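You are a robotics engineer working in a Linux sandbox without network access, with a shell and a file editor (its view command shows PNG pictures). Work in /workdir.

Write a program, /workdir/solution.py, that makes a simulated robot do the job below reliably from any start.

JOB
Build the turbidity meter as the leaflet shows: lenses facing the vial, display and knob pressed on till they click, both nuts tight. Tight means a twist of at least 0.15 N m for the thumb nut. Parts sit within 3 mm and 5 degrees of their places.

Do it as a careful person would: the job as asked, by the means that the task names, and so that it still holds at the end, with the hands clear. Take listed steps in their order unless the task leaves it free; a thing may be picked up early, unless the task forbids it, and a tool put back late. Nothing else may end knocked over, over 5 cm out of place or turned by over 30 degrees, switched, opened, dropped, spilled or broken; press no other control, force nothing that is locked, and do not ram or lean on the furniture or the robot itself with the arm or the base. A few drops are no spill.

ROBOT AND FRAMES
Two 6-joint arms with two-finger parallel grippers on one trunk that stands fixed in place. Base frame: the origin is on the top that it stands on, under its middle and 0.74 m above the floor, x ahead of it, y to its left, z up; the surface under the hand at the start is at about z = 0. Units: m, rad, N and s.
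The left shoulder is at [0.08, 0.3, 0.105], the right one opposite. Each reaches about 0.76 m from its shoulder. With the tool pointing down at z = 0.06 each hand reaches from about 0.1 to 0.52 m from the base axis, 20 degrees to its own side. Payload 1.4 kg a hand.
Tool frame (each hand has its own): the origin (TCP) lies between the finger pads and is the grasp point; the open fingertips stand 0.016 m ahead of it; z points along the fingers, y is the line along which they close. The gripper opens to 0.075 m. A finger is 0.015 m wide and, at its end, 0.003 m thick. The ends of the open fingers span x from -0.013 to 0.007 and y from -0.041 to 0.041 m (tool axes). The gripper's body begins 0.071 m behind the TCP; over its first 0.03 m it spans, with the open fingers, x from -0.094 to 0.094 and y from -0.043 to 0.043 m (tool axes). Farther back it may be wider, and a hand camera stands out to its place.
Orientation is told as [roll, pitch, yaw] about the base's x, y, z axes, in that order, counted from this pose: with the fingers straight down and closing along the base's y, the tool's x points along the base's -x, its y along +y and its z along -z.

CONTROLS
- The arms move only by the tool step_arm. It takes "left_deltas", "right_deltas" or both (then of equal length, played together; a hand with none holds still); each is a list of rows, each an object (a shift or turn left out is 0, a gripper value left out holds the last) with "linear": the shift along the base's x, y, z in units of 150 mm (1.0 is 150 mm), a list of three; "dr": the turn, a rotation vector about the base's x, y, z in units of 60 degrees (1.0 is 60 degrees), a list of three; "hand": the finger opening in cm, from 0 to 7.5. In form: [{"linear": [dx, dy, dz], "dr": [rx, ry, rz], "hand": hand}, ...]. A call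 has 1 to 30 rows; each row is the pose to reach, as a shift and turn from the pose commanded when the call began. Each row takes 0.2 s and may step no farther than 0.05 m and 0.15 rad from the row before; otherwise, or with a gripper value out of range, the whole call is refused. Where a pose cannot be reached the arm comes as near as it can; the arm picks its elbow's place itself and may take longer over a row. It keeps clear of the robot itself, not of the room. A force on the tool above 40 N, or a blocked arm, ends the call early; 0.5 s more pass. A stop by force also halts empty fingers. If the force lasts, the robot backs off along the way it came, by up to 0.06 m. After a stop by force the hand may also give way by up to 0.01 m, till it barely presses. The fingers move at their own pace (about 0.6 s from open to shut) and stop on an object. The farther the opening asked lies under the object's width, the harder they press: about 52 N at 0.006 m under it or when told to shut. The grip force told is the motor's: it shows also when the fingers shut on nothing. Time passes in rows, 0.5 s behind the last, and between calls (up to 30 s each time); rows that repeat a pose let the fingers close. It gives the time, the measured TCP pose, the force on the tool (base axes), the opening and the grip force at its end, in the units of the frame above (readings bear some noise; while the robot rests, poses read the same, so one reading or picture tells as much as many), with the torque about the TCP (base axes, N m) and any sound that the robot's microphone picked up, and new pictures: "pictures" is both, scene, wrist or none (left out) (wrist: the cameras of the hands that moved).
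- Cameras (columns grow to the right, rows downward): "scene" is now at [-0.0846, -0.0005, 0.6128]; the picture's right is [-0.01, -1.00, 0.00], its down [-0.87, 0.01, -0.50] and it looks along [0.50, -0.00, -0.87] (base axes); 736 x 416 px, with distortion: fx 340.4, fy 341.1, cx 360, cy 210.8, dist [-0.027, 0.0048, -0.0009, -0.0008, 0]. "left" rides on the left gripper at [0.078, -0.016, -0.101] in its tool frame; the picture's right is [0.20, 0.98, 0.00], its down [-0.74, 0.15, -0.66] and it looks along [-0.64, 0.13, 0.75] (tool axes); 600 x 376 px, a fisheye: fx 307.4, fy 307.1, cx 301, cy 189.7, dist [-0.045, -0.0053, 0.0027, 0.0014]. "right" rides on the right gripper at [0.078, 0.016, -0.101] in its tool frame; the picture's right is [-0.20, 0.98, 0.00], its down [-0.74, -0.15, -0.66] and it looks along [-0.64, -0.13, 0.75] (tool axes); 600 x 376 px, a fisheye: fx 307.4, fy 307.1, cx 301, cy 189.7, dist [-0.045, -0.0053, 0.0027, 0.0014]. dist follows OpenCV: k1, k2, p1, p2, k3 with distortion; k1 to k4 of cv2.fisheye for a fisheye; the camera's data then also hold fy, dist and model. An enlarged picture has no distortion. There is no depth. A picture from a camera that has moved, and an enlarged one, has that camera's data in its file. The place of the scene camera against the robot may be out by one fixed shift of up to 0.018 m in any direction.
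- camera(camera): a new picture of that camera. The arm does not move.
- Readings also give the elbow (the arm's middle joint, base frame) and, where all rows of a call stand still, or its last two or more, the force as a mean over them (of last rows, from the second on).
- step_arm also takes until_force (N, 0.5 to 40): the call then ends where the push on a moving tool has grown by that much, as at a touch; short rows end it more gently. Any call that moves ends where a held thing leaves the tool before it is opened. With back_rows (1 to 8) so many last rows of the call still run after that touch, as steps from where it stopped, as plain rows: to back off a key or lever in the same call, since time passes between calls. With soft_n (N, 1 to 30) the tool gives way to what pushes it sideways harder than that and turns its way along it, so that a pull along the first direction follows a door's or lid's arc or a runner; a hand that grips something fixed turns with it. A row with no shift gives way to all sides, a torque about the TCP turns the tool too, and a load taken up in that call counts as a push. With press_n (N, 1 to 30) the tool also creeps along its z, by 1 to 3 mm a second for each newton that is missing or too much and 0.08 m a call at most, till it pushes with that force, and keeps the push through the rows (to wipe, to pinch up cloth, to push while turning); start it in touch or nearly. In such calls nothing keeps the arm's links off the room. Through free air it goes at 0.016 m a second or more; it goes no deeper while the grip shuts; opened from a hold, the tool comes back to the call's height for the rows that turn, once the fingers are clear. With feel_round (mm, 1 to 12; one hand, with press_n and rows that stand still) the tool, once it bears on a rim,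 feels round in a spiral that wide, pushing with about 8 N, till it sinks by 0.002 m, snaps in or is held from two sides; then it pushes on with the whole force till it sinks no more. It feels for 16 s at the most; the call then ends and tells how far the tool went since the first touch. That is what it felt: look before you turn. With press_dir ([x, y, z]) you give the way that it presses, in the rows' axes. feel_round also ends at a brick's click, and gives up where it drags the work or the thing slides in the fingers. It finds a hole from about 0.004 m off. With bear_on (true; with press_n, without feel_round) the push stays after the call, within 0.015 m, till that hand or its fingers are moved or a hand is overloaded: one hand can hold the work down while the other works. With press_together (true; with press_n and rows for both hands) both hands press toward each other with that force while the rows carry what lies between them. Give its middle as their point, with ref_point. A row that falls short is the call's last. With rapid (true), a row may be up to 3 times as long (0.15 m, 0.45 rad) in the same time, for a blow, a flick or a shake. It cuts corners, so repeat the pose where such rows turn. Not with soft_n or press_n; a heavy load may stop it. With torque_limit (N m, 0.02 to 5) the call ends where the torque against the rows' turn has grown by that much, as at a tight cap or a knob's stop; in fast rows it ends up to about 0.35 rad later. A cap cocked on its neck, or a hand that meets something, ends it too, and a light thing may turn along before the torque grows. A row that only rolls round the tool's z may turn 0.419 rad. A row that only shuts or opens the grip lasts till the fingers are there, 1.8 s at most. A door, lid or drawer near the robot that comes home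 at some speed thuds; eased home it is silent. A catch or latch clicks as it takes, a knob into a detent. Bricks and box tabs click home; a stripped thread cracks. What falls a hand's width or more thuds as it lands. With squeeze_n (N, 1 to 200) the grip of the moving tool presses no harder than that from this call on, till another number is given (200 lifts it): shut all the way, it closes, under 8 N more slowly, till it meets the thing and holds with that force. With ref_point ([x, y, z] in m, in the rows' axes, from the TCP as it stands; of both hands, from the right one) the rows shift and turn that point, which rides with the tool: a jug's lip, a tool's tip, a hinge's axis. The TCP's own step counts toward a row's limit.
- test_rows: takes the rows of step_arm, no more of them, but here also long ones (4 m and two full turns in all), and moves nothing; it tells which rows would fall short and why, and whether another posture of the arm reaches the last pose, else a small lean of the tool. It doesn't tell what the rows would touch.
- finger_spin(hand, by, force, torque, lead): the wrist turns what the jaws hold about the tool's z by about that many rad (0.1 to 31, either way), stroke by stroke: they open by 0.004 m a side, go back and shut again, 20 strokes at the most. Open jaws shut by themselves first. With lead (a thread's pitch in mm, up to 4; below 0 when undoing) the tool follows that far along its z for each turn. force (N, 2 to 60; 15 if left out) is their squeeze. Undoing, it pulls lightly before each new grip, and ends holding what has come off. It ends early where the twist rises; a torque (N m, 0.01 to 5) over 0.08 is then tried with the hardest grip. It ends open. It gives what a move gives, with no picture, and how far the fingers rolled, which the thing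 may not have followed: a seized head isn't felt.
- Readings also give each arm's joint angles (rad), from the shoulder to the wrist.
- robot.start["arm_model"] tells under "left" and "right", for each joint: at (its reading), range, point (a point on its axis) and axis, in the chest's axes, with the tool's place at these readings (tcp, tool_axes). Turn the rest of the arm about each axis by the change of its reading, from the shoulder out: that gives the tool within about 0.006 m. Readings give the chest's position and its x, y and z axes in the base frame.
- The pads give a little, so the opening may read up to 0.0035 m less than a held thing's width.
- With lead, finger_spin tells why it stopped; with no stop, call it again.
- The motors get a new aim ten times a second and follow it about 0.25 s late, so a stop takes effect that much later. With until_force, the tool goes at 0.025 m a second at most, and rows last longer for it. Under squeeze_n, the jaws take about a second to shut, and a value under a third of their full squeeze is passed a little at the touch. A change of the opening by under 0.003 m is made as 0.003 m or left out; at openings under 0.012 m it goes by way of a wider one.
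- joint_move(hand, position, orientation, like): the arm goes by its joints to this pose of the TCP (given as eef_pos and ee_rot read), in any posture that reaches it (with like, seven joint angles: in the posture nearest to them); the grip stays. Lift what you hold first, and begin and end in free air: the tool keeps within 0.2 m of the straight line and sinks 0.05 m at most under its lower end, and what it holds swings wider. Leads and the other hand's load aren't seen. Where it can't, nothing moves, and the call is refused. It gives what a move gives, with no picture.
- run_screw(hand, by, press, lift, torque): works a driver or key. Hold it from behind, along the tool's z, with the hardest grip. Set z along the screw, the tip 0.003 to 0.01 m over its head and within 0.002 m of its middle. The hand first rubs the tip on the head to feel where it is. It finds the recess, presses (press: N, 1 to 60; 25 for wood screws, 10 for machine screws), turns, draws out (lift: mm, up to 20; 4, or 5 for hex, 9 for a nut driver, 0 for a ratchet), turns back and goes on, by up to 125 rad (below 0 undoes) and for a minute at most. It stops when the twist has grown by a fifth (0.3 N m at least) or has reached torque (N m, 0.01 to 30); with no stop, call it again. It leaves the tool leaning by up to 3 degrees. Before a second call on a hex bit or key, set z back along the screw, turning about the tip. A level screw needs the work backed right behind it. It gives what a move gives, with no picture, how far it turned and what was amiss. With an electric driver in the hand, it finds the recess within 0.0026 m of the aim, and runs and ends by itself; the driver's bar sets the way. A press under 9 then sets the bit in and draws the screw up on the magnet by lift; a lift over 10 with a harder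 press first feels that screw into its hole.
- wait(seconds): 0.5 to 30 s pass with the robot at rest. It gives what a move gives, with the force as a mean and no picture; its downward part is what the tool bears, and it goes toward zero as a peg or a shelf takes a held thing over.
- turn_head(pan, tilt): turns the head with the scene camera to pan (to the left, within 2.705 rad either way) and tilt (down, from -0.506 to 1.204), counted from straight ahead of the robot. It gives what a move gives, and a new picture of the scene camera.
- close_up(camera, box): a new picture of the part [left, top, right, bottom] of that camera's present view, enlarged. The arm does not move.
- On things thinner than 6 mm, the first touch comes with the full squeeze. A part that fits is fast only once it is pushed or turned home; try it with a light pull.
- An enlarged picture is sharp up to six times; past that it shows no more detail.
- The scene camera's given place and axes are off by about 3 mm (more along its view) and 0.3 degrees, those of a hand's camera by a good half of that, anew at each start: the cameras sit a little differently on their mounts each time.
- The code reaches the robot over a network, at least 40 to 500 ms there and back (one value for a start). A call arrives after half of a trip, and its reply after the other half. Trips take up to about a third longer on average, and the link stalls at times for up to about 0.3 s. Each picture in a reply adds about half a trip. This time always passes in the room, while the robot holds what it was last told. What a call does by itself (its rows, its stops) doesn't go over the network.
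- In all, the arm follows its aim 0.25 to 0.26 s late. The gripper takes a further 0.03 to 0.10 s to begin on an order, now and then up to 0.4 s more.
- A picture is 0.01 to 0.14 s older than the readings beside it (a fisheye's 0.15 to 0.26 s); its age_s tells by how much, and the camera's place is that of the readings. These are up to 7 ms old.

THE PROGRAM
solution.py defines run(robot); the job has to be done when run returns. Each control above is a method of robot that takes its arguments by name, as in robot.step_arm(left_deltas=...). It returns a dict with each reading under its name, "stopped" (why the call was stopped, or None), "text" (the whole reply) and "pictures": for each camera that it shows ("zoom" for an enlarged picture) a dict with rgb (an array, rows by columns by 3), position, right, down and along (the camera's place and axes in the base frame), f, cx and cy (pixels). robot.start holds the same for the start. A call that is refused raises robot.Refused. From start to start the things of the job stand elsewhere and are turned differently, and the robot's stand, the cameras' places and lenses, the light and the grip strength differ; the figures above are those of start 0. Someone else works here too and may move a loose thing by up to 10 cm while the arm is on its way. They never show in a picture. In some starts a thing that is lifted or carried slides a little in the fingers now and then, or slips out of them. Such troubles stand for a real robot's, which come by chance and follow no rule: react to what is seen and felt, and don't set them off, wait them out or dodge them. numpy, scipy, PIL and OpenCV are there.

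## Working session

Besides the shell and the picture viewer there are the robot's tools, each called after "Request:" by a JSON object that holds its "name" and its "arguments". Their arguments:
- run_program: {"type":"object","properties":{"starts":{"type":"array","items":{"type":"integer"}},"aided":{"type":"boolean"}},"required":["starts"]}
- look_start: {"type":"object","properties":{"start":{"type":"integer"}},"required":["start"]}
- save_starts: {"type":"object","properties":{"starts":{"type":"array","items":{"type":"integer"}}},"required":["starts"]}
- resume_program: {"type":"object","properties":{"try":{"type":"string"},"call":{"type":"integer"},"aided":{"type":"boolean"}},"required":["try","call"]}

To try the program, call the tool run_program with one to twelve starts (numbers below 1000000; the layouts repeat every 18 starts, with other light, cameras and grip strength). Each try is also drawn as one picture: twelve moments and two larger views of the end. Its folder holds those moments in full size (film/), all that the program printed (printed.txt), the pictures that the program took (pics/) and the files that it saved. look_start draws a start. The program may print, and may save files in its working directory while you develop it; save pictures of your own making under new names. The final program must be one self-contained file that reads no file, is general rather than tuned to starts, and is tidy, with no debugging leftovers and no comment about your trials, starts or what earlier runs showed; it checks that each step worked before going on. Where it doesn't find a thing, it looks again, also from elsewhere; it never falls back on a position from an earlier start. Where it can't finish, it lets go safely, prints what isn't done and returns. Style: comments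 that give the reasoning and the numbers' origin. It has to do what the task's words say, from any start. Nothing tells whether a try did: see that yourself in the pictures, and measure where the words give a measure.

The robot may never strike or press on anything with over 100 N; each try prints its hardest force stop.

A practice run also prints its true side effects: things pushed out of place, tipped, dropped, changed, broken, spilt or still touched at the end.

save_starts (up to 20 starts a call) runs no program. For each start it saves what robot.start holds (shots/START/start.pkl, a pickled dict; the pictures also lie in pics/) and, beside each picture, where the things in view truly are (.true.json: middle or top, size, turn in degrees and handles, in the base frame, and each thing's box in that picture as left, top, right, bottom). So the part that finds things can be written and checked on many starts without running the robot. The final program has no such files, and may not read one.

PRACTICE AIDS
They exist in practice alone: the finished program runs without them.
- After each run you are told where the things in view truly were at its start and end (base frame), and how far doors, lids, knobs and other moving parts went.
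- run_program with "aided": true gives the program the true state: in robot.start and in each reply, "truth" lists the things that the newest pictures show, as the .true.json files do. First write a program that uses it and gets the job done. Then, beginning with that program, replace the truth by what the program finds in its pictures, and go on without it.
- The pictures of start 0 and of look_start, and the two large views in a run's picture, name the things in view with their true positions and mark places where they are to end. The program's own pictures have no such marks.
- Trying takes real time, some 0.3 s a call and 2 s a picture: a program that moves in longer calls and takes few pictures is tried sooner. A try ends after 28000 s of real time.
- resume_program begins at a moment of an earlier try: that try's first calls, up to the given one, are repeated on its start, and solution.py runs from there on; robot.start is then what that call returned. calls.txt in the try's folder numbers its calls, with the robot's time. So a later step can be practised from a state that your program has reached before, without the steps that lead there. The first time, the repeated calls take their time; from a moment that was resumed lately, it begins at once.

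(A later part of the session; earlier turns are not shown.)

Request:
{"name": "run_program", "arguments": {"starts": [0,1,2,3,4,5]}}

```text
start 0: the program ran to its end; ended at 45 s after 49 calls; force stops 0; side effects: none; picture: runs/004_start0/film.png
truly, at the start (base frame, m): meter chassis middle [0.188, 0.105, 0.032], turned -23.0 degrees; optics block middle [0.297, 0.332, 0.01], turned 41.0 degrees; lamp card middle [0.328, 0.13, 0.017], turned -111.0 degrees; beam sensor card middle [0.388, 0.253, 0.017], turned -73.0 degrees; scatter sensor card middle [0.229, 0.201, 0.017], turned -61.0 degrees; main board middle [0.312, -0.271, 0.025], turned -172.0 degrees; battery pack middle [0.255, -0.147, 0.011], turned 31.0 degrees; meter cover middle [0.449, 0.11, 0.023], turned 83.0 degrees; measuring vial middle [0.183, 0.32, 0.031], turned -134.0 degrees; light hood middle [0.458, 0.287, 0.017], turned 70.0 degrees; display module middle [0.368, -0.024, 0.007], turned 88.0 degrees; thumb nut middle [0.314, -0.015, 0.009], turned 43.0 degrees; thumb nut middle [0.395, -0.331, 0.009], turned -11.0 degrees; reading knob middle [0.356, -0.199, 0.009], turned -177.0 degrees; knurled rotor nut middle [0.37, -0.455, 0.007], turned 90.0 degrees; rotor plate middle [0.28, -0.47, 0.004], turned -95.0 degrees
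truly, at the end (base frame, m): meter chassis middle [0.188, 0.105, 0.032], turned -23.0 degrees; optics block middle [0.297, 0.332, 0.01], turned 41.0 degrees; lamp card middle [0.328, 0.13, 0.017], turned -111.0 degrees; beam sensor card middle [0.388, 0.253, 0.017], turned -73.0 degrees; scatter sensor card middle [0.229, 0.201, 0.017], turned -61.0 degrees; main board middle [0.312, -0.271, 0.025], turned -172.0 degrees; battery pack middle [0.255, -0.147, 0.011], turned 31.0 degrees; meter cover middle [0.449, 0.11, 0.023], turned 83.0 degrees; measuring vial middle [0.183, 0.32, 0.031], turned -134.0 degrees; light hood middle [0.458, 0.287, 0.017], turned 70.0 degrees; display module middle [0.368, -0.024, 0.007], turned 88.0 degrees; thumb nut middle [0.314, -0.015, 0.009], turned 43.0 degrees; thumb nut middle [0.395, -0.331, 0.009], turned -11.0 degrees; reading knob middle [0.356, -0.199, 0.009], turned -177.0 degrees; knurled rotor nut middle [0.37, -0.455, 0.007], turned 90.0 degrees; rotor plate middle [0.28, -0.47, 0.004], turned -95.0 degrees
.724, 0.424, 0.0, 1.419, 1.312, 1.55, 0.724] None
ax2 1 t 28.0 [0.297, 0.047, 0.1] [-0.009, 0.021, 0.0] F [-0.1, 1.5, -0.4] T [0.01, 0.0, -0.04] w 0.0749 0.1 [0.724, 0.424, 0.0, 1.412, 1.316, 1.55, 0.724] None
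ax2 1 t 28.8 [0.2967, 0.0474, 0.1003] [-0.007, 0.023, 0.0] F [0.3, 1.3, -0.3] T [0.0, 0.0, 0.01] w 0.0749 0.1 [0.724, 0.424, 0.0, 1.412, 1.319, 1.55, 0.724] None
ax2 -1 t 29.6 [0.2971, 0.0472, 0.1002] [-0.007, 0.023, 0.0] F [0.5, 0.3, 1.4] T [0.0, 0.03, -0.01] w 0.0749 0.1 [0.723, 0.424, 0.0, 1.412, 1.318, 1.55, 0.724] None
ax2 -1 t 30.4 [0.2969, 0.0473, 0.1002] [-0.007, 0.023, 0.0] F [0.1, 0.1, -0.7] T [-0.02, -0.04, 0.01] w 0.0749 0.1 [0.724, 0.424, 0.0, 1.412, 1.318, 1.55, 0.724] None
ax2 -1 t 31.1 [0.2969, 0.0472, 0.099] [-0.007, 0.023, 0.0] F [0.6, -0.3, -0.5] T [0.0, 0.02, -0.02] w 0.0749 0.0 [0.724, 0.424, 0.0, 1.415, 1.314, 1.55, 0.724] None
ax2 -1 t 31.9 [0.2967, 0.0475, 0.0983] [-0.007, 0.023, 0.0] F [-0.1, -0.7, 0.2] T [-0.01, 0.0, 0.01] w 0.0749 0.2 [0.724, 0.424, 0.0, 1.421, 1.311, 1.55, 0.724] None
ax2 -1 t 32.7 [0.2968, 0.0474, 0.0973] [-0.007, 0.023, 0.0] F [-0.3, -0.6, 0.4] T [0.0, 0.0, 0.0] w 0.0749 0.0 [0.724, 0.424, 0.0, 1.424, 1.306, 1.552, 0.724] None
ax2 -1 t 33.5 [0.2968, 0.0474, 0.0973] [-0.007, 0.023, 0.0] F [-0.1, -0.7, 0.2] T [-0.01, 0.0, -0.01] w 0.0749 0.1 [0.724, 0.424, 0.0, 1.424, 1.307, 1.552, 0.724] None
real 21.33974575996399
real pic 22.98616671562195
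real pic 24.249401807785034
real pic 25.49338698387146
real zoom 26.7392578125
real zoom 27.909815549850464
real zoom 29.00623893737793
2.82 times; it has an f, cx and cy of its own {'position': array([0.2217, 0.0314, 0.2008]), 'right': array([-0.2052,  0.9788, -0.0012]), 'down': array([0.753 , 0.1586, 0.6385]), 'along': array([ 0.6252,  0.1302, -0.7696]), 'f': 865.9, 'cx': 303.1, 'cy': 320.5, 'age_s': 0.243}
1.01 times; it has an f, cx and cy of its own {'position': array([0.2217, 0.0314, 0.2008]), 'right': array([-0.2052,  0.9788, -0.0012]), 'down': array([0.753 , 0.1586, 0.6385]), 'along': array([ 0.6252,  0.1302, -0.7696]), 'f': 311.8, 'cx': 668.5, 'cy': 668.5, 'age_s': 0.24}
taken {'position': array([0.2217, 0.0314, 0.2008]), 'right': array([-0.2052,  0.9788, -0.0012]), 'down': array([0.7531, 0.1586, 0.6385]), 'along': array([ 0.6252,  0.1302, -0.7696]), 'f': 307.4, 'cx': 301.0, 'cy': 189.7, 'fy': 307.1, 'dist': array([-0.045 , -0.0053,  0.0027,  0.0014]), 'model': 'fisheye', 'age_s': 0.261}
wait10 4.4482340812683105
mm 0.39801859855651855 end 1798092928.3402522

start 1: the program ran to its end; ended at 49 s after 49 calls; force stops 0; side effects: none; picture: runs/004_start1/film.png
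truly, at the start (base frame, m): meter chassis middle [0.169, 0.059, 0.032], turned -173.0 degrees; optics block middle [0.212, 0.246, 0.01], turned -148.0 degrees; lamp card middle [0.354, 0.188, 0.017], turned -86.0 degrees; beam sensor card middle [0.398, 0.205, 0.017], turned -110.0 degrees; scatter sensor card middle [0.279, 0.274, 0.017], turned -119.0 degrees; main board middle [0.314, -0.284, 0.025], turned -171.0 degrees; battery pack middle [0.215, -0.079, 0.011], turned -67.0 degrees; meter cover middle [0.448, 0.053, 0.023], turned -100.0 degrees; measuring vial middle [0.152, 0.143, 0.031], turned 38.0 degrees; light hood middle [0.525, 0.27, 0.017], turned -16.0 degrees; display module middle [0.323, -0.061, 0.007], turned 41.0 degrees; thumb nut middle [0.287, -0.203, 0.009], turned -1.0 degrees; thumb nut middle [0.36, -0.182, 0.009], turned 111.0 degrees; reading knob middle [0.349, 0.02, 0.009], turned -155.0 degrees; knurled rotor nut middle [0.37, -0.455, 0.007], turned 90.0 degrees; rotor plate middle [0.28, -0.47, 0.004], turned -95.0 degrees
truly, at the end (base frame, m): meter chassis middle [0.169, 0.059, 0.032], turned -173.0 degrees; optics block middle [0.212, 0.246, 0.01], turned -148.0 degrees; lamp card middle [0.354, 0.188, 0.017], turned -86.0 degrees; beam sensor card middle [0.398, 0.205, 0.017], turned -110.0 degrees; scatter sensor card middle [0.279, 0.274, 0.017], turned -119.0 degrees; main board middle [0.314, -0.284, 0.025], turned -171.0 degrees; battery pack middle [0.215, -0.079, 0.011], turned -67.0 degrees; meter cover middle [0.448, 0.053, 0.023], turned -100.0 degrees; measuring vial middle [0.152, 0.143, 0.031], turned 38.0 degrees; light hood middle [0.525, 0.27, 0.017], turned -16.0 degrees; display module middle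 [0.323, -0.061, 0.007], turned 41.0 degrees; thumb nut middle [0.287, -0.203, 0.009], turned -1.0 degrees; thumb nut middle [0.36, -0.182, 0.009], turned 111.0 degrees; reading knob middle [0.349, 0.02, 0.009], turned -155.0 degrees; knurled rotor nut middle [0.37, -0.455, 0.007], turned 90.0 degrees; rotor plate middle [0.28, -0.47, 0.004], turned -95.0 degrees
.724, 0.421, 0.0, 1.415, 1.321, 1.557, 0.724] None
ax2 1 t 30.1 [0.2967, 0.0489, 0.1016] [0.0, 0.019, 0.0] F [-0.2, 1.2, 0.0] T [-0.04, -0.01, -0.01] w 0.075 0.1 [0.724, 0.421, 0.0, 1.41, 1.325, 1.557, 0.724] None
ax2 1 t 31.0 [0.297, 0.0484, 0.1041] [-0.002, 0.017, 0.0] F [-1.1, 0.5, 0.2] T [-0.01, -0.02, 0.03] w 0.075 0.1 [0.724, 0.421, 0.0, 1.4, 1.332, 1.557, 0.724] None
ax2 -1 t 31.9 [0.2973, 0.0484, 0.104] [-0.004, 0.017, 0.002] F [-1.3, 0.5, 0.3] T [-0.02, -0.01, 0.0] w 0.075 0.1 [0.724, 0.421, 0.0, 1.4, 1.332, 1.557, 0.724] None
ax2 -1 t 32.7 [0.2971, 0.0475, 0.1034] [-0.004, 0.017, 0.0] F [0.5, 0.0, 0.3] T [0.0, 0.0, -0.03] w 0.075 0.1 [0.726, 0.421, 0.0, 1.401, 1.33, 1.557, 0.726] None
ax2 -1 t 33.5 [0.2968, 0.048, 0.1024] [-0.002, 0.017, 0.0] F [0.0, -0.1, 0.9] T [0.0, 0.01, 0.01] w 0.075 0.0 [0.726, 0.421, 0.0, 1.407, 1.326, 1.557, 0.726] None
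ax2 -1 t 34.4 [0.2967, 0.0478, 0.1015] [-0.004, 0.017, 0.0] F [1.2, -1.6, 1.9] T [-0.03, 0.03, 0.01] w 0.075 0.1 [0.726, 0.421, 0.0, 1.41, 1.323, 1.557, 0.726] None
ax2 -1 t 35.3 [0.297, 0.0483, 0.1] [-0.002, 0.017, 0.002] F [1.2, -1.8, 1.1] T [-0.02, 0.02, -0.02] w 0.075 0.1 [0.724, 0.421, 0.0, 1.417, 1.316, 1.557, 0.726] None
ax2 -1 t 36.1 [0.2967, 0.0485, 0.0987] [-0.002, 0.02, 0.002] F [-0.6, -0.1, 0.4] T [0.01, 0.02, 0.0] w 0.075 0.0 [0.724, 0.421, 0.0, 1.421, 1.312, 1.557, 0.726] None
real 23.188721179962158
real pic 25.511171102523804
real pic 26.59489130973816
real pic 27.650543212890625
real zoom 28.884193420410156
real zoom 29.93825936317444
real zoom 31.02564525604248
2.82 times; it has an f, cx and cy of its own {'position': array([0.2202, 0.033 , 0.2024]), 'right': array([-0.2052,  0.9787,  0.0032]), 'down': array([0.7498, 0.1551, 0.6432]), 'along': array([ 0.629 ,  0.1344, -0.7657]), 'f': 865.9, 'cx': 303.1, 'cy': 320.5, 'age_s': 0.194}
1.01 times; it has an f, cx and cy of its own {'position': array([0.2202, 0.033 , 0.2024]), 'right': array([-0.2052,  0.9787,  0.0032]), 'down': array([0.7498, 0.1551, 0.6431]), 'along': array([ 0.629 ,  0.1344, -0.7657]), 'f': 311.8, 'cx': 668.5, 'cy': 668.5, 'age_s': 0.204}
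taken {'position': array([0.2202, 0.033 , 0.2024]), 'right': array([-0.2052,  0.9787,  0.0033]), 'down': array([0.7498, 0.155 , 0.6431]), 'along': array([ 0.629 ,  0.1344, -0.7658]), 'f': 307.4, 'cx': 301.0, 'cy': 189.7, 'fy': 307.1, 'dist': array([-0.045 , -0.0053,  0.0027,  0.0014]), 'model': 'fisheye', 'age_s': 0.2}
wait10 5.483794927597046
mm 0.3951292037963867 end 1798092932.2504954

start 2: the program ran to its end; ended at 69 s after 49 calls; force stops 0; side effects: none; picture: runs/004_start2/film.png
truly, at the start (base frame, m): meter chassis middle [0.252, -0.018, 0.032], turned 22.0 degrees; optics block middle [0.173, 0.249, 0.01], turned 110.0 degrees; lamp card middle [0.36, 0.083, 0.017], turned -115.0 degrees; beam sensor card middle [0.333, 0.127, 0.017], turned -113.0 degrees; scatter sensor card middle [0.354, 0.217, 0.017], turned -108.0 degrees; main board middle [0.245, -0.477, 0.025], turned -4.0 degrees; battery pack middle [0.362, -0.189, 0.011], turned 2.0 degrees; meter cover middle [0.44, -0.002, 0.023], turned -97.0 degrees; measuring vial middle [0.178, 0.116, 0.031], turned -26.0 degrees; light hood middle [0.452, 0.206, 0.017], turned -105.0 degrees; display module middle [0.44, -0.267, 0.007], turned 66.0 degrees; thumb nut middle [0.227, -0.149, 0.009], turned 134.0 degrees; thumb nut middle [0.46, -0.21, 0.009], turned -141.0 degrees; reading knob middle [0.271, -0.184, 0.009], turned 101.0 degrees; knurled rotor nut middle [0.37, -0.555, 0.007], turned 90.0 degrees; rotor plate middle [0.28, -0.57, 0.004], turned -95.0 degrees
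truly, at the end (base frame, m): meter chassis middle [0.252, -0.018, 0.032], turned 22.0 degrees; optics block middle [0.173, 0.249, 0.01], turned 110.0 degrees; lamp card middle [0.36, 0.083, 0.017], turned -115.0 degrees; beam sensor card middle [0.333, 0.127, 0.017], turned -113.0 degrees; scatter sensor card middle [0.354, 0.217, 0.017], turned -108.0 degrees; main board middle [0.245, -0.477, 0.025], turned -4.0 degrees; battery pack middle [0.362, -0.189, 0.011], turned 2.0 degrees; meter cover middle [0.44, -0.002, 0.023], turned -97.0 degrees; measuring vial middle [0.178, 0.116, 0.031], turned -26.0 degrees; light hood middle [0.452, 0.206, 0.017], turned -105.0 degrees; display module middle [0.44, -0.267, 0.007], turned 66.0 degrees; thumb nut middle [0.227, -0.149, 0.009], turned 134.0 degrees; thumb nut middle [0.46, -0.21, 0.009], turned -141.0 degrees; reading knob middle [0.271, -0.184, 0.009], turned 101.0 degrees; knurled rotor nut middle [0.37, -0.555, 0.007], turned 90.0 degrees; meter leaflet middle [0.611, -0.029, 0.133], turned -91.0 degrees
, 0.0, 1.421, 1.323, 1.555, 0.726] None
ax2 1 t 42.8 [0.2942, 0.0497, 0.1004] [0.005, 0.028, 0.002] F [0.0, 0.4, 0.0] T [-0.03, 0.0, -0.02] w 0.075 0.2 [0.726, 0.421, 0.0, 1.417, 1.328, 1.555, 0.726] None
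ax2 1 t 44.1 [0.2942, 0.0497, 0.1004] [0.005, 0.028, 0.002] F [-0.6, 0.2, -0.4] T [0.02, -0.01, 0.0] w 0.075 0.0 [0.726, 0.421, 0.0, 1.417, 1.328, 1.555, 0.726] None
ax2 -1 t 45.3 [0.2942, 0.0496, 0.1004] [0.005, 0.028, 0.0] F [-0.3, 0.2, -0.7] T [0.02, 0.01, -0.02] w 0.075 0.1 [0.726, 0.421, 0.0, 1.417, 1.328, 1.555, 0.726] None
ax2 -1 t 46.6 [0.2945, 0.0492, 0.1006] [0.004, 0.028, 0.0] F [-1.2, 0.7, -0.7] T [0.02, -0.03, -0.02] w 0.075 0.0 [0.726, 0.422, 0.0, 1.414, 1.328, 1.555, 0.728] None
ax2 -1 t 47.9 [0.295, 0.0488, 0.1004] [0.002, 0.026, 0.002] F [0.4, -0.6, -0.1] T [-0.02, -0.03, 0.0] w 0.075 0.1 [0.726, 0.422, 0.0, 1.415, 1.326, 1.555, 0.728] None
ax2 -1 t 49.1 [0.2948, 0.0487, 0.0993] [0.002, 0.026, 0.0] F [-0.4, -0.7, -0.3] T [0.01, 0.0, 0.01] w 0.075 0.0 [0.726, 0.422, 0.0, 1.419, 1.321, 1.555, 0.728] None
ax2 -1 t 50.3 [0.2946, 0.0487, 0.0981] [0.002, 0.026, 0.0] F [0.2, -0.9, 0.2] T [0.0, 0.0, 0.02] w 0.075 0.0 [0.726, 0.422, 0.0, 1.424, 1.318, 1.555, 0.728] None
ax2 -1 t 51.6 [0.2946, 0.0489, 0.0969] [0.002, 0.026, 0.0] F [-0.4, 0.8, 0.6] T [0.02, 0.03, 0.02] w 0.075 0.2 [0.726, 0.422, 0.0, 1.429, 1.312, 1.555, 0.728] None
real 29.12009882926941
real pic 31.214582204818726
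real pic 32.915356159210205
real pic 34.41921353340149
real zoom 35.85111093521118
real zoom 37.24539256095886
real zoom 38.71402406692505
2.82 times; it has an f, cx and cy of its own {'position': array([0.219 , 0.0331, 0.2007]), 'right': array([-0.2026,  0.9792,  0.007 ]), 'down': array([0.7554, 0.1517, 0.6375]), 'along': array([ 0.6232,  0.1344, -0.7705]), 'f': 865.9, 'cx': 303.1, 'cy': 320.5, 'age_s': 0.216}
1.01 times; it has an f, cx and cy of its own {'position': array([0.219 , 0.033 , 0.2007]), 'right': array([-0.2026,  0.9792,  0.007 ]), 'down': array([0.7554, 0.1517, 0.6375]), 'along': array([ 0.6231,  0.1344, -0.7705]), 'f': 311.8, 'cx': 668.5, 'cy': 668.5, 'age_s': 0.223}
taken {'position': array([0.219 , 0.033 , 0.2006]), 'right': array([-0.2026,  0.9792,  0.0071]), 'down': array([0.7554, 0.1517, 0.6375]), 'along': array([ 0.6231,  0.1345, -0.7705]), 'f': 307.4, 'cx': 301.0, 'cy': 189.7, 'fy': 307.1, 'dist': array([-0.045 , -0.0053,  0.0027,  0.0014]), 'model': 'fisheye', 'age_s': 0.22}
wait10 5.5028955936431885
mm 0.37275171279907227 end 1798092939.5803185

start 3: the program ran to its end; ended at 46 s after 49 calls; force stops 0; side effects: none; picture: runs/004_start3/film.png
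truly, at the start (base frame, m): meter chassis middle [0.179, 0.036, 0.032], turned 85.0 degrees; optics block middle [0.246, 0.256, 0.01], turned 160.0 degrees; lamp card middle [0.466, 0.137, 0.017], turned -119.0 degrees; beam sensor card middle [0.29, 0.172, 0.017], turned -112.0 degrees; scatter sensor card middle [0.413, 0.302, 0.017], turned -83.0 degrees; main board middle [0.286, 0.066, 0.025], turned 60.0 degrees; battery pack middle [0.46, -0.257, 0.011], turned 38.0 degrees; meter cover middle [0.322, -0.264, 0.023], turned 49.0 degrees; measuring vial middle [0.38, 0.132, 0.031], turned -24.0 degrees; light hood middle [0.511, 0.314, 0.017], turned 117.0 degrees; display module middle [0.402, -0.02, 0.007], turned -145.0 degrees; thumb nut middle [0.328, -0.03, 0.009], turned -102.0 degrees; thumb nut middle [0.476, 0.177, 0.009], turned -167.0 degrees; reading knob middle [0.454, 0.02, 0.009], turned 136.0 degrees; knurled rotor nut middle [0.37, -0.455, 0.007], turned 90.0 degrees; rotor plate middle [0.28, -0.47, 0.004], turned -95.0 degrees
truly, at the end (base frame, m): meter chassis middle [0.179, 0.036, 0.032], turned 85.0 degrees; optics block middle [0.246, 0.256, 0.01], turned 160.0 degrees; lamp card middle [0.466, 0.137, 0.017], turned -119.0 degrees; beam sensor card middle [0.29, 0.172, 0.017], turned -112.0 degrees; scatter sensor card middle [0.413, 0.302, 0.017], turned -83.0 degrees; main board middle [0.286, 0.066, 0.025], turned 60.0 degrees; battery pack middle [0.46, -0.257, 0.011], turned 38.0 degrees; meter cover middle [0.322, -0.264, 0.023], turned 49.0 degrees; measuring vial middle [0.38, 0.132, 0.031], turned -24.0 degrees; light hood middle [0.511, 0.314, 0.017], turned 117.0 degrees; display module middle [0.402, -0.02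, 0.007], turned -145.0 degrees; thumb nut middle [0.328, -0.03, 0.009], turned -102.0 degrees; thumb nut middle [0.476, 0.177, 0.009], turned -167.0 degrees; reading knob middle [0.454, 0.02, 0.009], turned 136.0 degrees; knurled rotor nut middle [0.37, -0.455, 0.007], turned 90.0 degrees; rotor plate middle [0.28, -0.47, 0.004], turned -95.0 degrees
0.419, 0.0, 1.407, 1.321, 1.55, 0.724] None
ax2 1 t 28.6 [0.297, 0.0469, 0.1029] [-0.011, 0.019, 0.0] F [-0.2, 1.1, -0.7] T [0.01, 0.0, 0.0] w 0.075 0.1 [0.724, 0.421, 0.0, 1.405, 1.323, 1.55, 0.726] None
ax2 1 t 29.4 [0.2977, 0.0464, 0.1048] [-0.012, 0.018, 0.002] F [-1.0, 0.2, -0.2] T [-0.02, 0.0, 0.0] w 0.075 0.1 [0.724, 0.419, 0.0, 1.398, 1.328, 1.55, 0.724] None
ax2 -1 t 30.3 [0.2979, 0.0462, 0.1046] [-0.014, 0.016, 0.002] F [0.3, 0.1, -0.7] T [-0.04, 0.02, 0.0] w 0.075 0.1 [0.724, 0.421, 0.0, 1.398, 1.326, 1.55, 0.724] None
ax2 -1 t 31.1 [0.2979, 0.0462, 0.1043] [-0.014, 0.016, 0.002] F [0.5, 0.1, 0.2] T [0.0, 0.07, -0.01] w 0.075 0.0 [0.724, 0.421, 0.0, 1.4, 1.325, 1.55, 0.724] None
ax2 -1 t 31.9 [0.2979, 0.0457, 0.1042] [-0.014, 0.016, 0.0] F [0.1, 0.6, 0.7] T [-0.05, -0.02, -0.07] w 0.075 0.0 [0.724, 0.421, 0.0, 1.4, 1.323, 1.55, 0.726] None
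ax2 -1 t 32.7 [0.2977, 0.0461, 0.1038] [-0.014, 0.016, 0.002] F [0.2, -0.5, 0.4] T [0.0, 0.02, 0.05] w 0.075 0.2 [0.724, 0.421, 0.0, 1.401, 1.323, 1.55, 0.726] None
ax2 -1 t 33.5 [0.2982, 0.0463, 0.1023] [-0.014, 0.016, 0.002] F [1.0, 0.1, 0.4] T [-0.03, 0.0, -0.01] w 0.075 0.1 [0.724, 0.421, 0.0, 1.405, 1.318, 1.55, 0.726] None
ax2 -1 t 34.3 [0.2973, 0.0467, 0.1005] [-0.012, 0.018, 0.002] F [0.8, -1.2, -0.2] T [0.01, 0.02, 0.02] w 0.075 0.2 [0.724, 0.421, 0.0, 1.414, 1.312, 1.55, 0.726] None
real 21.45343780517578
real pic 23.52532649040222
real pic 24.778807640075684
real pic 25.88703680038452
real zoom 27.311115741729736
real zoom 28.395094871520996
real zoom 29.744824647903442
2.82 times; it has an f, cx and cy of its own {'position': array([0.2207, 0.0319, 0.2041]), 'right': array([-0.205 ,  0.9787, -0.0071]), 'down': array([0.7495, 0.1617, 0.6419]), 'along': array([ 0.6294,  0.1263, -0.7667]), 'f': 865.9, 'cx': 303.1, 'cy': 320.5, 'age_s': 0.165}
1.01 times; it has an f, cx and cy of its own {'position': array([0.2207, 0.0319, 0.2041]), 'right': array([-0.205 ,  0.9787, -0.0071]), 'down': array([0.7496, 0.1617, 0.6419]), 'along': array([ 0.6294,  0.1263, -0.7667]), 'f': 311.8, 'cx': 668.5, 'cy': 668.5, 'age_s': 0.182}
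taken {'position': array([0.2207, 0.0319, 0.2041]), 'right': array([-0.205 ,  0.9787, -0.007 ]), 'down': array([0.7496, 0.1616, 0.6419]), 'along': array([ 0.6294,  0.1264, -0.7667]), 'f': 307.4, 'cx': 301.0, 'cy': 189.7, 'fy': 307.1, 'dist': array([-0.045 , -0.0053,  0.0027,  0.0014]), 'model': 'fisheye', 'age_s': 0.175}
wait10 4.454666614532471
mm 0.3829026222229004 end 1798092929.5008962

start 4: the program ran to its end; ended at 48 s after 49 calls; force stops 0; side effects: none; picture: runs/004_start4/film.png
truly, at the start (base frame, m): meter chassis middle [0.243, 0.356, 0.032], turned -105.0 degrees; optics block middle [0.125, 0.185, 0.01], turned 169.0 degrees; lamp card middle [0.406, 0.222, 0.017], turned -109.0 degrees; beam sensor card middle [0.367, 0.169, 0.017], turned -67.0 degrees; scatter sensor card middle [0.493, 0.272, 0.017], turned -48.0 degrees; main board middle [0.127, -0.014, 0.025], turned 0.0 degrees; battery pack middle [0.309, 0.145, 0.011], turned -8.0 degrees; meter cover middle [0.375, -0.024, 0.023], turned -93.0 degrees; measuring vial middle [0.209, 0.217, 0.031], turned -168.0 degrees; light hood middle [0.46, 0.165, 0.017], turned 102.0 degrees; display module middle [0.401, -0.166, 0.007], turned -73.0 degrees; thumb nut middle [0.263, 0.031, 0.009], turned -134.0 degrees; thumb nut middle [0.241, -0.21, 0.009], turned -151.0 degrees; reading knob middle [0.197, -0.108, 0.009], turned -144.0 degrees; knurled rotor nut middle [0.37, -0.455, 0.007], turned 90.0 degrees; rotor plate middle [0.28, -0.47, 0.004], turned -95.0 degrees
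truly, at the end (base frame, m): meter chassis middle [0.243, 0.356, 0.032], turned -105.0 degrees; optics block middle [0.125, 0.185, 0.01], turned 169.0 degrees; lamp card middle [0.406, 0.222, 0.017], turned -109.0 degrees; beam sensor card middle [0.367, 0.169, 0.017], turned -67.0 degrees; scatter sensor card middle [0.493, 0.272, 0.017], turned -48.0 degrees; main board middle [0.127, -0.014, 0.025], turned 0.0 degrees; battery pack middle [0.309, 0.145, 0.011], turned -8.0 degrees; meter cover middle [0.375, -0.024, 0.023], turned -93.0 degrees; measuring vial middle [0.209, 0.217, 0.031], turned -168.0 degrees; light hood middle [0.46, 0.165, 0.017], turned 102.0 degrees; display module middle [0.401, -0.166, 0.007], turned -73.0 degrees; thumb nut middle [0.263, 0.031, 0.009], turned -134.0 degrees; thumb nut middle [0.241, -0.21, 0.009], turned -151.0 degrees; reading knob middle [0.197, -0.108, 0.009], turned -144.0 degrees; knurled rotor nut middle [0.37, -0.455, 0.007], turned 90.0 degrees; rotor plate middle [0.28, -0.47, 0.004], turned -95.0 degrees
1, 1.325, 1.552, 0.723] None
ax2 1 t 29.8 [0.2977, 0.0475, 0.1023] [-0.005, 0.021, 0.0] F [-0.2, -0.2, 0.5] T [-0.04, 0.02, -0.03] w 0.0749 0.0 [0.723, 0.426, 0.0, 1.4, 1.328, 1.552, 0.723] None
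ax2 1 t 30.6 [0.2984, 0.0471, 0.1033] [-0.007, 0.019, 0.0] F [-1.0, -0.3, -1.2] T [0.01, -0.03, 0.02] w 0.0749 0.0 [0.723, 0.426, 0.0, 1.396, 1.33, 1.552, 0.723] None
ax2 -1 t 31.5 [0.2984, 0.047, 0.1033] [-0.007, 0.019, 0.0] F [-0.5, -0.3, 0.7] T [0.02, 0.0, -0.03] w 0.0749 0.1 [0.723, 0.426, 0.0, 1.396, 1.33, 1.552, 0.723] None
ax2 -1 t 32.3 [0.2984, 0.0462, 0.1028] [-0.008, 0.019, 0.0] F [-0.3, 1.4, 1.1] T [0.02, -0.03, -0.03] w 0.0749 0.0 [0.724, 0.428, 0.0, 1.396, 1.326, 1.552, 0.724] None
ax2 -1 t 33.2 [0.2984, 0.0465, 0.1031] [-0.007, 0.019, 0.0] F [-1.3, 0.3, 0.4] T [0.02, -0.01, -0.02] w 0.0749 0.1 [0.724, 0.428, 0.0, 1.396, 1.328, 1.552, 0.723] None
ax2 -1 t 34.0 [0.2982, 0.0467, 0.1021] [-0.007, 0.019, 0.0] F [-0.1, -0.6, 0.4] T [-0.02, 0.0, 0.0] w 0.0749 0.1 [0.723, 0.426, 0.0, 1.4, 1.325, 1.552, 0.723] None
ax2 -1 t 34.8 [0.2986, 0.047, 0.1006] [-0.007, 0.019, 0.002] F [-0.4, 0.5, -0.3] T [0.01, -0.02, 0.02] w 0.0749 0.0 [0.723, 0.428, 0.0, 1.405, 1.319, 1.552, 0.723] None
ax2 -1 t 35.7 [0.298, 0.047, 0.0991] [-0.006, 0.021, 0.0] F [-2.0, 2.1, -0.1] T [0.01, 0.0, -0.04] w 0.0749 0.1 [0.723, 0.428, 0.0, 1.41, 1.316, 1.552, 0.724] None
real 22.65499711036682
real pic 24.848106622695923
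real pic 26.309078454971313
real pic 27.9483380317688
real zoom 29.845640182495117
real zoom 31.401377201080322
real zoom 33.008076906204224
2.82 times; it has an f, cx and cy of its own {'position': array([0.2235, 0.0321, 0.203 ]), 'right': array([-0.2032,  0.9791, -0.0014]), 'down': array([0.7524, 0.1571, 0.6398]), 'along': array([ 0.6266,  0.1289, -0.7686]), 'f': 865.9, 'cx': 303.1, 'cy': 320.5, 'age_s': 0.188}
1.01 times; it has an f, cx and cy of its own {'position': array([0.2235, 0.0321, 0.203 ]), 'right': array([-0.2031,  0.9791, -0.0014]), 'down': array([0.7524, 0.1571, 0.6397]), 'along': array([ 0.6266,  0.1289, -0.7686]), 'f': 311.8, 'cx': 668.5, 'cy': 668.5, 'age_s': 0.208}
taken {'position': array([0.2235, 0.0321, 0.203 ]), 'right': array([-0.2031,  0.9791, -0.0014]), 'down': array([0.7524, 0.1571, 0.6397]), 'along': array([ 0.6266,  0.1289, -0.7686]), 'f': 307.4, 'cx': 301.0, 'cy': 189.7, 'fy': 307.1, 'dist': array([-0.045 , -0.0053,  0.0027,  0.0014]), 'model': 'fisheye', 'age_s': 0.207}
wait10 3.7654802799224854
mm 0.39238619804382324 end 1798092951.792494

start 5: the program ran to its end; ended at 45 s after 49 calls; force stops 0; side effects: none; picture: runs/004_start5/film.png
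truly, at the start (base frame, m): meter chassis middle [0.192, 0.017, 0.032], turned -169.0 degrees; optics block middle [0.188, 0.254, 0.01], turned 16.0 degrees; lamp card middle [0.378, 0.191, 0.017], turned -66.0 degrees; beam sensor card middle [0.44, 0.209, 0.017], turned -94.0 degrees; scatter sensor card middle [0.49, 0.191, 0.017], turned -70.0 degrees; main board middle [0.374, -0.236, 0.025], turned 177.0 degrees; battery pack middle [0.28, -0.338, 0.011], turned 142.0 degrees; meter cover middle [0.405, 0.05, 0.023], turned -90.0 degrees; measuring vial middle [0.144, 0.128, 0.031], turned -16.0 degrees; light hood middle [0.31, 0.247, 0.017], turned 106.0 degrees; display module middle [0.306, 0.154, 0.007], turned 15.0 degrees; thumb nut middle [0.342, -0.041, 0.009], turned 52.0 degrees; thumb nut middle [0.392, -0.141, 0.009], turned 19.0 degrees; reading knob middle [0.481, -0.037, 0.009], turned 174.0 degrees; knurled rotor nut middle [0.37, -0.455, 0.007], turned 90.0 degrees; rotor plate middle [0.28, -0.47, 0.004], turned -95.0 degrees
truly, at the end (base frame, m): meter chassis middle [0.192, 0.017, 0.032], turned -169.0 degrees; optics block middle [0.188, 0.254, 0.01], turned 16.0 degrees; lamp card middle [0.378, 0.191, 0.017], turned -66.0 degrees; beam sensor card middle [0.44, 0.209, 0.017], turned -94.0 degrees; scatter sensor card middle [0.49, 0.191, 0.017], turned -70.0 degrees; main board middle [0.374, -0.236, 0.025], turned 177.0 degrees; battery pack middle [0.28, -0.338, 0.011], turned 142.0 degrees; meter cover middle [0.405, 0.05, 0.023], turned -90.0 degrees; measuring vial middle [0.144, 0.128, 0.031], turned -16.0 degrees; light hood middle [0.31, 0.247, 0.017], turned 106.0 degrees; display module middle [0.306, 0.154, 0.007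], turned 15.0 degrees; thumb nut middle [0.342, -0.041, 0.009], turned 52.0 degrees; thumb nut middle [0.392, -0.141, 0.009], turned 19.0 degrees; reading knob middle [0.481, -0.037, 0.009], turned 174.0 degrees; knurled rotor nut middle [0.37, -0.455, 0.007], turned 90.0 degrees; rotor plate middle [0.28, -0.47, 0.004], turned -95.0 degrees
7, 0.723] None
ax2 1 t 27.7 [0.2986, 0.0463, 0.1034] [-0.005, 0.014, -0.002] F [-2.0, 1.7, -1.6] T [0.02, -0.02, -0.04] w 0.0751 0.0 [0.726, 0.426, 0.0, 1.395, 1.328, 1.557, 0.724] None
ax2 1 t 28.5 [0.299, 0.0457, 0.1043] [-0.007, 0.012, -0.002] F [-1.0, 0.8, -0.2] T [-0.02, 0.0, 0.0] w 0.0751 0.1 [0.726, 0.426, 0.0, 1.391, 1.33, 1.557, 0.724] None
ax2 -1 t 29.2 [0.2992, 0.0457, 0.1044] [-0.009, 0.01, -0.002] F [0.3, -0.2, 0.9] T [0.02, 0.01, -0.01] w 0.0751 0.0 [0.726, 0.426, 0.0, 1.391, 1.328, 1.557, 0.724] None
ax2 -1 t 30.0 [0.2994, 0.0459, 0.1038] [-0.007, 0.012, -0.002] F [-0.2, 0.8, -0.5] T [0.01, 0.0, 0.01] w 0.0751 0.0 [0.724, 0.428, 0.0, 1.391, 1.328, 1.557, 0.723] None
ax2 -1 t 30.8 [0.2991, 0.0454, 0.1039] [-0.007, 0.012, -0.002] F [0.5, 0.3, 0.0] T [0.01, 0.0, -0.03] w 0.0751 0.1 [0.726, 0.428, 0.0, 1.391, 1.328, 1.557, 0.724] None
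ax2 -1 t 31.6 [0.2986, 0.0462, 0.1025] [-0.005, 0.014, -0.002] F [-0.3, -0.2, 0.1] T [0.03, -0.03, 0.02] w 0.0751 0.0 [0.726, 0.428, 0.0, 1.396, 1.325, 1.557, 0.724] None
ax2 -1 t 32.3 [0.2988, 0.0464, 0.1024] [-0.005, 0.014, -0.002] F [0.5, 0.1, 0.4] T [-0.01, -0.01, 0.0] w 0.0751 0.0 [0.726, 0.428, 0.0, 1.396, 1.325, 1.557, 0.724] None
ax2 -1 t 33.1 [0.298, 0.047, 0.099] [-0.004, 0.017, -0.002] F [1.3, -0.8, 1.2] T [0.0, 0.05, 0.03] w 0.0751 0.1 [0.726, 0.428, 0.0, 1.41, 1.314, 1.557, 0.724] None
real 22.038755416870117
real pic 24.12183165550232
real pic 25.487969160079956
real pic 26.94487690925598
real zoom 28.879806995391846
real zoom 30.33513593673706
real zoom 31.99614977836609
2.82 times; it has an f, cx and cy of its own {'position': array([0.2229, 0.031 , 0.2026]), 'right': array([-0.201 ,  0.9796,  0.0016]), 'down': array([0.7504, 0.1529, 0.6431]), 'along': array([ 0.6298,  0.1305, -0.7657]), 'f': 865.9, 'cx': 303.1, 'cy': 320.5, 'age_s': 0.181}
1.01 times; it has an f, cx and cy of its own {'position': array([0.2229, 0.031 , 0.2026]), 'right': array([-0.201 ,  0.9796,  0.0017]), 'down': array([0.7504, 0.1529, 0.6431]), 'along': array([ 0.6297,  0.1305, -0.7657]), 'f': 311.8, 'cx': 668.5, 'cy': 668.5, 'age_s': 0.169}
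taken {'position': array([0.2229, 0.031 , 0.2026]), 'right': array([-0.201 ,  0.9796,  0.0017]), 'down': array([0.7504, 0.1529, 0.6431]), 'along': array([ 0.6297,  0.1305, -0.7657]), 'f': 307.4, 'cx': 301.0, 'cy': 189.7, 'fy': 307.1, 'dist': array([-0.045 , -0.0053,  0.0027,  0.0014]), 'model': 'fisheye', 'age_s': 0.179}
wait10 4.444293022155762
mm 0.2753136157989502 end 1798092952.1974573
```

```bash
cd /workdir; ls runs; cat runs/004_start0/printed.txt; for i in runs/00[4-9]*; do grep -E "^real 1|^mm|wait10" $i/printed.txt; done
```

```text
002_start0
003_start0
004_start0
004_start1
004_start2
004_start3
004_start4
004_start5
real 1798092892.0703297 /workdir/runs/004_start0 2
 t 0.0 [0.397, 0.2964, 0.1083] [-0.005, 0.025, 0.0] F [0.7, -0.2, 1.0] T [0.01, 0.0, -0.03] w 0.0749 0.0 [0.007, 0.45, 0.0, 1.344, 1.374, 1.566, 0.007] None
up5 t 1.1 [0.3961, 0.2971, 0.1482] [-0.005, 0.019, 0.002] F [1.0, 0.7, 1.7] T [-0.01, -0.01, 0.03] w 0.0749 0.1 [0.005, 0.457, 0.0, 1.171, 1.532, 1.566, 0.007] None
mv t 3.5 [0.2959, 0.0481, 0.1473] [-0.009, 0.019, -0.002] F [-1.9, 3.3, -2.3] T [-0.02, -0.03, -0.02] w 0.0749 0.0 [0.724, 0.429, 0.0, 1.216, 1.506, 1.552, 0.723] None
t: 3.5
left_eef_pos: [0.2959, 0.0481, 0.1473]
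left_ee_rot: [-0.009, 0.019, -0.002]
left_wrist_force: [-1.9, 3.3, -2.3]
left_ft_torque: [-0.02, -0.03, -0.02]
left_gripper_width: 0.0749
left_grasp_force: 0.0
left_joint angles: [0.724, 0.429, 0.0, 1.216, 1.506, 1.552, 0.723]
left_elbow: [0.1568, 0.2139, 0.3449]
right_eef_pos: [0.3988, -0.2967, 0.1167]
right_ee_rot: [0.003, 0.033, -0.002]
right_wrist_force: [-0.7, 0.6, 0.8]
right_ft_torque: [0.01, -0.02, 0.0]
right_gripper_width: 0.0749
right_grasp_force: 0.1
right_joint angles: [0.007, 0.466, 0.0, 1.288, 1.421, 1.567, 0.009]
right_elbow: [0.1992, -0.2989, 0.341]
left joints allow a turn about the tool's z of: [2.967, -1.222]
chest position: [-0.0, -0.0002, 0.1049]
chest axes: [[1.0, 0.0, 0.0], [0.0, 1.0, 0.0], [0.0, 0.0, 1.0]]
head pan, tilt: [-0.007, 1.049]
dn5 t 4.5 [0.2964, 0.0467, 0.0958] [-0.005, 0.024, -0.002] F [0.7, -0.9, 1.2] T [0.05, 0.03, -0.01] w 0.0749 0.0 [0.726, 0.426, 0.0, 1.424, 1.304, 1.55, 0.724] None
0 t 5.2 [0.2965, 0.047, 0.0959] [-0.005, 0.024, -0.002] F [0.1, -0.4, -1.1] T [0.0, 0.0, 0.0] w 0.0749 0.1 [0.724, 0.426, 0.0, 1.424, 1.306, 1.55, 0.724] None
real 2.9363367557525635
ax0 1 t 6.0 [0.2971, 0.0475, 0.096] [-0.005, 0.024, 0.0] F [0.6, 0.1, 1.0] T [0.03, 0.06, 0.02] w 0.0749 0.1 [0.723, 0.428, 0.0, 1.424, 1.306, 1.55, 0.723] None
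ax0 1 t 6.8 [0.2971, 0.0475, 0.0959] [-0.005, 0.024, 0.0] F [-0.7, 0.2, -0.3] T [-0.01, -0.02, -0.04] w 0.0749 0.0 [0.723, 0.428, 0.0, 1.424, 1.306, 1.55, 0.723] None
ax0 1 t 7.6 [0.2974, 0.0476, 0.096] [-0.005, 0.025, 0.002] F [-0.3, 1.1, -0.3] T [0.01, 0.01, 0.01] w 0.0749 0.2 [0.723, 0.428, 0.0, 1.424, 1.306, 1.55, 0.723] None
ax0 1 t 8.4 [0.2989, 0.0473, 0.0965] [-0.007, 0.021, 0.002] F [-0.9, 0.0, -0.1] T [0.03, 0.02, -0.02] w 0.0749 0.1 [0.721, 0.429, 0.0, 1.419, 1.306, 1.55, 0.723] None
ax0 1 t 9.1 [0.3006, 0.0469, 0.0964] [-0.009, 0.021, 0.003] F [-0.1, 0.5, -0.2] T [-0.02, 0.0, 0.05] w 0.0749 0.0 [0.717, 0.435, 0.0, 1.41, 1.306, 1.552, 0.721] None
ax0 1 t 9.9 [0.3017, 0.0457, 0.0962] [-0.009, 0.019, 0.003] F [-1.1, 1.5, -0.4] T [0.03, 0.01, 0.01] w 0.0749 0.1 [0.717, 0.438, 0.0, 1.405, 1.306, 1.552, 0.721] None
ax0 -1 t 10.7 [0.3013, 0.0458, 0.0965] [-0.009, 0.021, 0.003] F [-0.5, 0.4, -0.2] T [-0.05, -0.03, 0.01] w 0.0749 0.1 [0.719, 0.438, 0.0, 1.405, 1.307, 1.552, 0.721] None
ax0 -1 t 11.5 [0.301, 0.0458, 0.0968] [-0.009, 0.019, 0.002] F [1.4, -1.0, 0.1] T [-0.02, 0.02, 0.0] w 0.0749 0.0 [0.719, 0.438, 0.0, 1.407, 1.307, 1.552, 0.721] None
ax0 -1 t 12.3 [0.2998, 0.0457, 0.0956] [-0.007, 0.021, 0.0] F [3.0, -3.0, 1.4] T [0.03, 0.02, 0.03] w 0.0749 0.0 [0.721, 0.436, 0.0, 1.41, 1.306, 1.55, 0.723] None
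ax0 -1 t 13.0 [0.299, 0.0471, 0.094] [-0.003, 0.026, 0.002] F [0.2, -0.8, 0.3] T [-0.01, 0.04, 0.0] w 0.0749 0.0 [0.721, 0.436, 0.0, 1.419, 1.304, 1.55, 0.721] None
ax0 -1 t 13.8 [0.2976, 0.0469, 0.0939] [-0.003, 0.026, 0.0] F [2.5, -2.0, 0.1] T [0.0, 0.03, 0.01] w 0.0749 0.2 [0.723, 0.435, 0.0, 1.424, 1.302, 1.55, 0.723] None
ax0 -1 t 14.6 [0.2973, 0.0468, 0.0938] [-0.002, 0.028, 0.0] F [1.3, 0.2, -0.3] T [0.0, 0.0, 0.0] w 0.0749 0.1 [0.724, 0.435, 0.0, 1.424, 1.302, 1.55, 0.724] None
ax1 1 t 15.4 [0.2979, 0.048, 0.0945] [-0.004, 0.026, 0.002] F [2.4, -2.2, 0.8] T [0.0, 0.01, 0.01] w 0.0749 0.1 [0.721, 0.429, 0.0, 1.426, 1.302, 1.55, 0.723] None
ax1 1 t 16.2 [0.2975, 0.048, 0.0948] [-0.004, 0.026, 0.002] F [0.5, -0.8, 0.4] T [-0.01, 0.02, -0.02] w 0.0749 0.1 [0.721, 0.429, 0.0, 1.426, 1.302, 1.55, 0.723] None
ax1 1 t 16.9 [0.2962, 0.0495, 0.0943] [-0.004, 0.028, 0.004] F [1.1, -0.3, 1.0] T [0.01, 0.0, 0.01] w 0.0749 0.0 [0.721, 0.424, 0.0, 1.436, 1.3, 1.552, 0.723] None
ax1 1 t 17.7 [0.2955, 0.0505, 0.0937] [-0.002, 0.028, 0.004] F [-2.0, 0.8, -0.1] T [-0.01, 0.0, 0.03] w 0.0749 0.1 [0.719, 0.419, 0.0, 1.445, 1.297, 1.552, 0.721] None
ax1 1 t 18.5 [0.2957, 0.0508, 0.0939] [-0.002, 0.028, 0.004] F [0.1, 0.2, 1.3] T [0.04, -0.03, 0.02] w 0.0749 0.1 [0.717, 0.419, 0.0, 1.445, 1.297, 1.552, 0.721] None
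ax1 1 t 19.3 [0.2962, 0.0519, 0.0943] [-0.003, 0.026, 0.003] F [3.3, -2.0, 0.0] T [0.02, -0.01, 0.03] w 0.0749 0.0 [0.716, 0.415, 0.0, 1.447, 1.297, 1.552, 0.719] None
ax1 -1 t 20.1 [0.2956, 0.052, 0.0937] [-0.002, 0.029, 0.003] F [-0.4, 0.0, -0.5] T [0.0, 0.0, -0.03] w 0.0749 0.0 [0.716, 0.417, 0.0, 1.449, 1.297, 1.552, 0.719] None
ax1 -1 t 21.0 [0.2956, 0.051, 0.0942] [-0.003, 0.028, 0.001] F [-1.5, 1.0, -0.5] T [-0.01, -0.03, 0.0] w 0.0749 0.1 [0.719, 0.417, 0.0, 1.445, 1.297, 1.552, 0.719] None
ax1 -1 t 21.7 [0.2956, 0.0508, 0.0942] [-0.004, 0.026, 0.0] F [-0.9, -0.1, -0.5] T [0.02, 0.05, 0.01] w 0.0749 0.1 [0.719, 0.417, 0.0, 1.445, 1.297, 1.552, 0.719] None
ax1 -1 t 22.5 [0.2961, 0.0501, 0.0952] [-0.005, 0.024, 0.0] F [-0.8, 0.7, -1.1] T [-0.01, 0.06, 0.0] w 0.0749 0.0 [0.719, 0.417, 0.0, 1.442, 1.297, 1.552, 0.719] None
ax1 -1 t 23.3 [0.2962, 0.0482, 0.0956] [-0.007, 0.021, 0.0] F [-0.5, 1.2, -0.3] T [-0.03, 0.0, 0.0] w 0.0749 0.0 [0.723, 0.419, 0.0, 1.436, 1.297, 1.55, 0.723] None
ax1 -1 t 24.1 [0.296, 0.0473, 0.0953] [-0.007, 0.021, 0.0] F [-0.4, 0.9, -0.6] T [0.0, 0.02, -0.02] w 0.0749 0.0 [0.724, 0.421, 0.0, 1.435, 1.297, 1.55, 0.724] None
ax2 1 t 24.9 [0.2972, 0.0474, 0.0966] [-0.009, 0.021, 0.0] F [-1.5, 1.3, -1.0] T [-0.01, -0.02, 0.02] w 0.0749 0.0 [0.723, 0.422, 0.0, 1.428, 1.302, 1.55, 0.724] None
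ax2 1 t 25.6 [0.2976, 0.0464, 0.0971] [-0.01, 0.019, 0.0] F [-0.1, 1.4, -1.3] T [0.03, 0.02, -0.03] w 0.0749 0.1 [0.724, 0.424, 0.0, 1.422, 1.302, 1.55, 0.724] None
ax2 1 t 26.4 [0.2972, 0.0471, 0.0981] [-0.009, 0.021, 0.0] F [-1.2, 0.6, -0.6] T [-0.02, -0.03, 0.01] w 0.0749 0.1 [0.724, 0.424, 0.0, 1.419, 1.309, 1.55, 0.724] None
ax2 1 t 27.2 [0.2966, 0.0476, 0.0985] [-0.007, 0.023, 0.0] F [-1.2, 0.4, 0.1] T [-0.06, -0.04, 0.01] w 0.0749 0.1 [0.724, 0.424, 0.0, 1.419, 1.312, 1.55, 0.724] None
ax2 1 t 28.0 [0.297, 0.047, 0.1] [-0.009, 0.021, 0.0] F [-0.1, 1.5, -0.4] T [0.01, 0.0, -0.04] w 0.0749 0.1 [0.724, 0.424, 0.0, 1.412, 1.316, 1.55, 0.724] None
ax2 1 t 28.8 [0.2967, 0.0474, 0.1003] [-0.007, 0.023, 0.0] F [0.3, 1.3, -0.3] T [0.0, 0.0, 0.01] w 0.0749 0.1 [0.724, 0.424, 0.0, 1.412, 1.319, 1.55, 0.724] None
ax2 -1 t 29.6 [0.2971, 0.0472, 0.1002] [-0.007, 0.023, 0.0] F [0.5, 0.3, 1.4] T [0.0, 0.03, -0.01] w 0.0749 0.1 [0.723, 0.424, 0.0, 1.412, 1.318, 1.55, 0.724] None
ax2 -1 t 30.4 [0.2969, 0.0473, 0.1002] [-0.007, 0.023, 0.0] F [0.1, 0.1, -0.7] T [-0.02, -0.04, 0.01] w 0.0749 0.1 [0.724, 0.424, 0.0, 1.412, 1.318, 1.55, 0.724] None
ax2 -1 t 31.1 [0.2969, 0.0472, 0.099] [-0.007, 0.023, 0.0] F [0.6, -0.3, -0.5] T [0.0, 0.02, -0.02] w 0.0749 0.0 [0.724, 0.424, 0.0, 1.415, 1.314, 1.55, 0.724] None
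ax2 -1 t 31.9 [0.2967, 0.0475, 0.0983] [-0.007, 0.023, 0.0] F [-0.1, -0.7, 0.2] T [-0.01, 0.0, 0.01] w 0.0749 0.2 [0.724, 0.424, 0.0, 1.421, 1.311, 1.55, 0.724] None
ax2 -1 t 32.7 [0.2968, 0.0474, 0.0973] [-0.007, 0.023, 0.0] F [-0.3, -0.6, 0.4] T [0.0, 0.0, 0.0] w 0.0749 0.0 [0.724, 0.424, 0.0, 1.424, 1.306, 1.552, 0.724] None
ax2 -1 t 33.5 [0.2968, 0.0474, 0.0973] [-0.007, 0.023, 0.0] F [-0.1, -0.7, 0.2] T [-0.01, 0.0, -0.01] w 0.0749 0.1 [0.724, 0.424, 0.0, 1.424, 1.307, 1.552, 0.724] None
real 21.33974575996399
real pic 22.98616671562195
real pic 24.249401807785034
real pic 25.49338698387146
real zoom 26.7392578125
real zoom 27.909815549850464
real zoom 29.00623893737793
2.82 times; it has an f, cx and cy of its own {'position': array([0.2217, 0.0314, 0.2008]), 'right': array([-0.2052,  0.9788, -0.0012]), 'down': array([0.753 , 0.1586, 0.6385]), 'along': array([ 0.6252,  0.1302, -0.7696]), 'f': 865.9, 'cx': 303.1, 'cy': 320.5, 'age_s': 0.243}
1.01 times; it has an f, cx and cy of its own {'position': array([0.2217, 0.0314, 0.2008]), 'right': array([-0.2052,  0.9788, -0.0012]), 'down': array([0.753 , 0.1586, 0.6385]), 'along': array([ 0.6252,  0.1302, -0.7696]), 'f': 311.8, 'cx': 668.5, 'cy': 668.5, 'age_s': 0.24}
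taken {'position': array([0.2217, 0.0314, 0.2008]), 'right': array([-0.2052,  0.9788, -0.0012]), 'down': array([0.7531, 0.1586, 0.6385]), 'along': array([ 0.6252,  0.1302, -0.7696]), 'f': 307.4, 'cx': 301.0, 'cy': 189.7, 'fy': 307.1, 'dist': array([-0.045 , -0.0053,  0.0027,  0.0014]), 'model': 'fisheye', 'age_s': 0.261}
wait10 4.4482340812683105
mm 0.39801859855651855 end 1798092928.3402522
real 1798092892.0703297 /workdir/runs/004_start0 2
wait10 4.4482340812683105
mm 0.39801859855651855 end 1798092928.3402522
real 1798092892.9405918 /workdir/runs/004_start1 2
wait10 5.483794927597046
mm 0.3951292037963867 end 1798092932.2504954
real 1798092891.7416549 /workdir/runs/004_start2 2
wait10 5.5028955936431885
mm 0.37275171279907227 end 1798092939.5803185
real 1798092892.7031267 /workdir/runs/004_start3 2
wait10 4.454666614532471
mm 0.3829026222229004 end 1798092929.5008962
real 1798092911.4066975 /workdir/runs/004_start4 2
wait10 3.7654802799224854
mm 0.39238619804382324 end 1798092951.792494
real 1798092912.4341881 /workdir/runs/004_start5 2
wait10 4.444293022155762
mm 0.2753136157989502 end 1798092952.1974573
```

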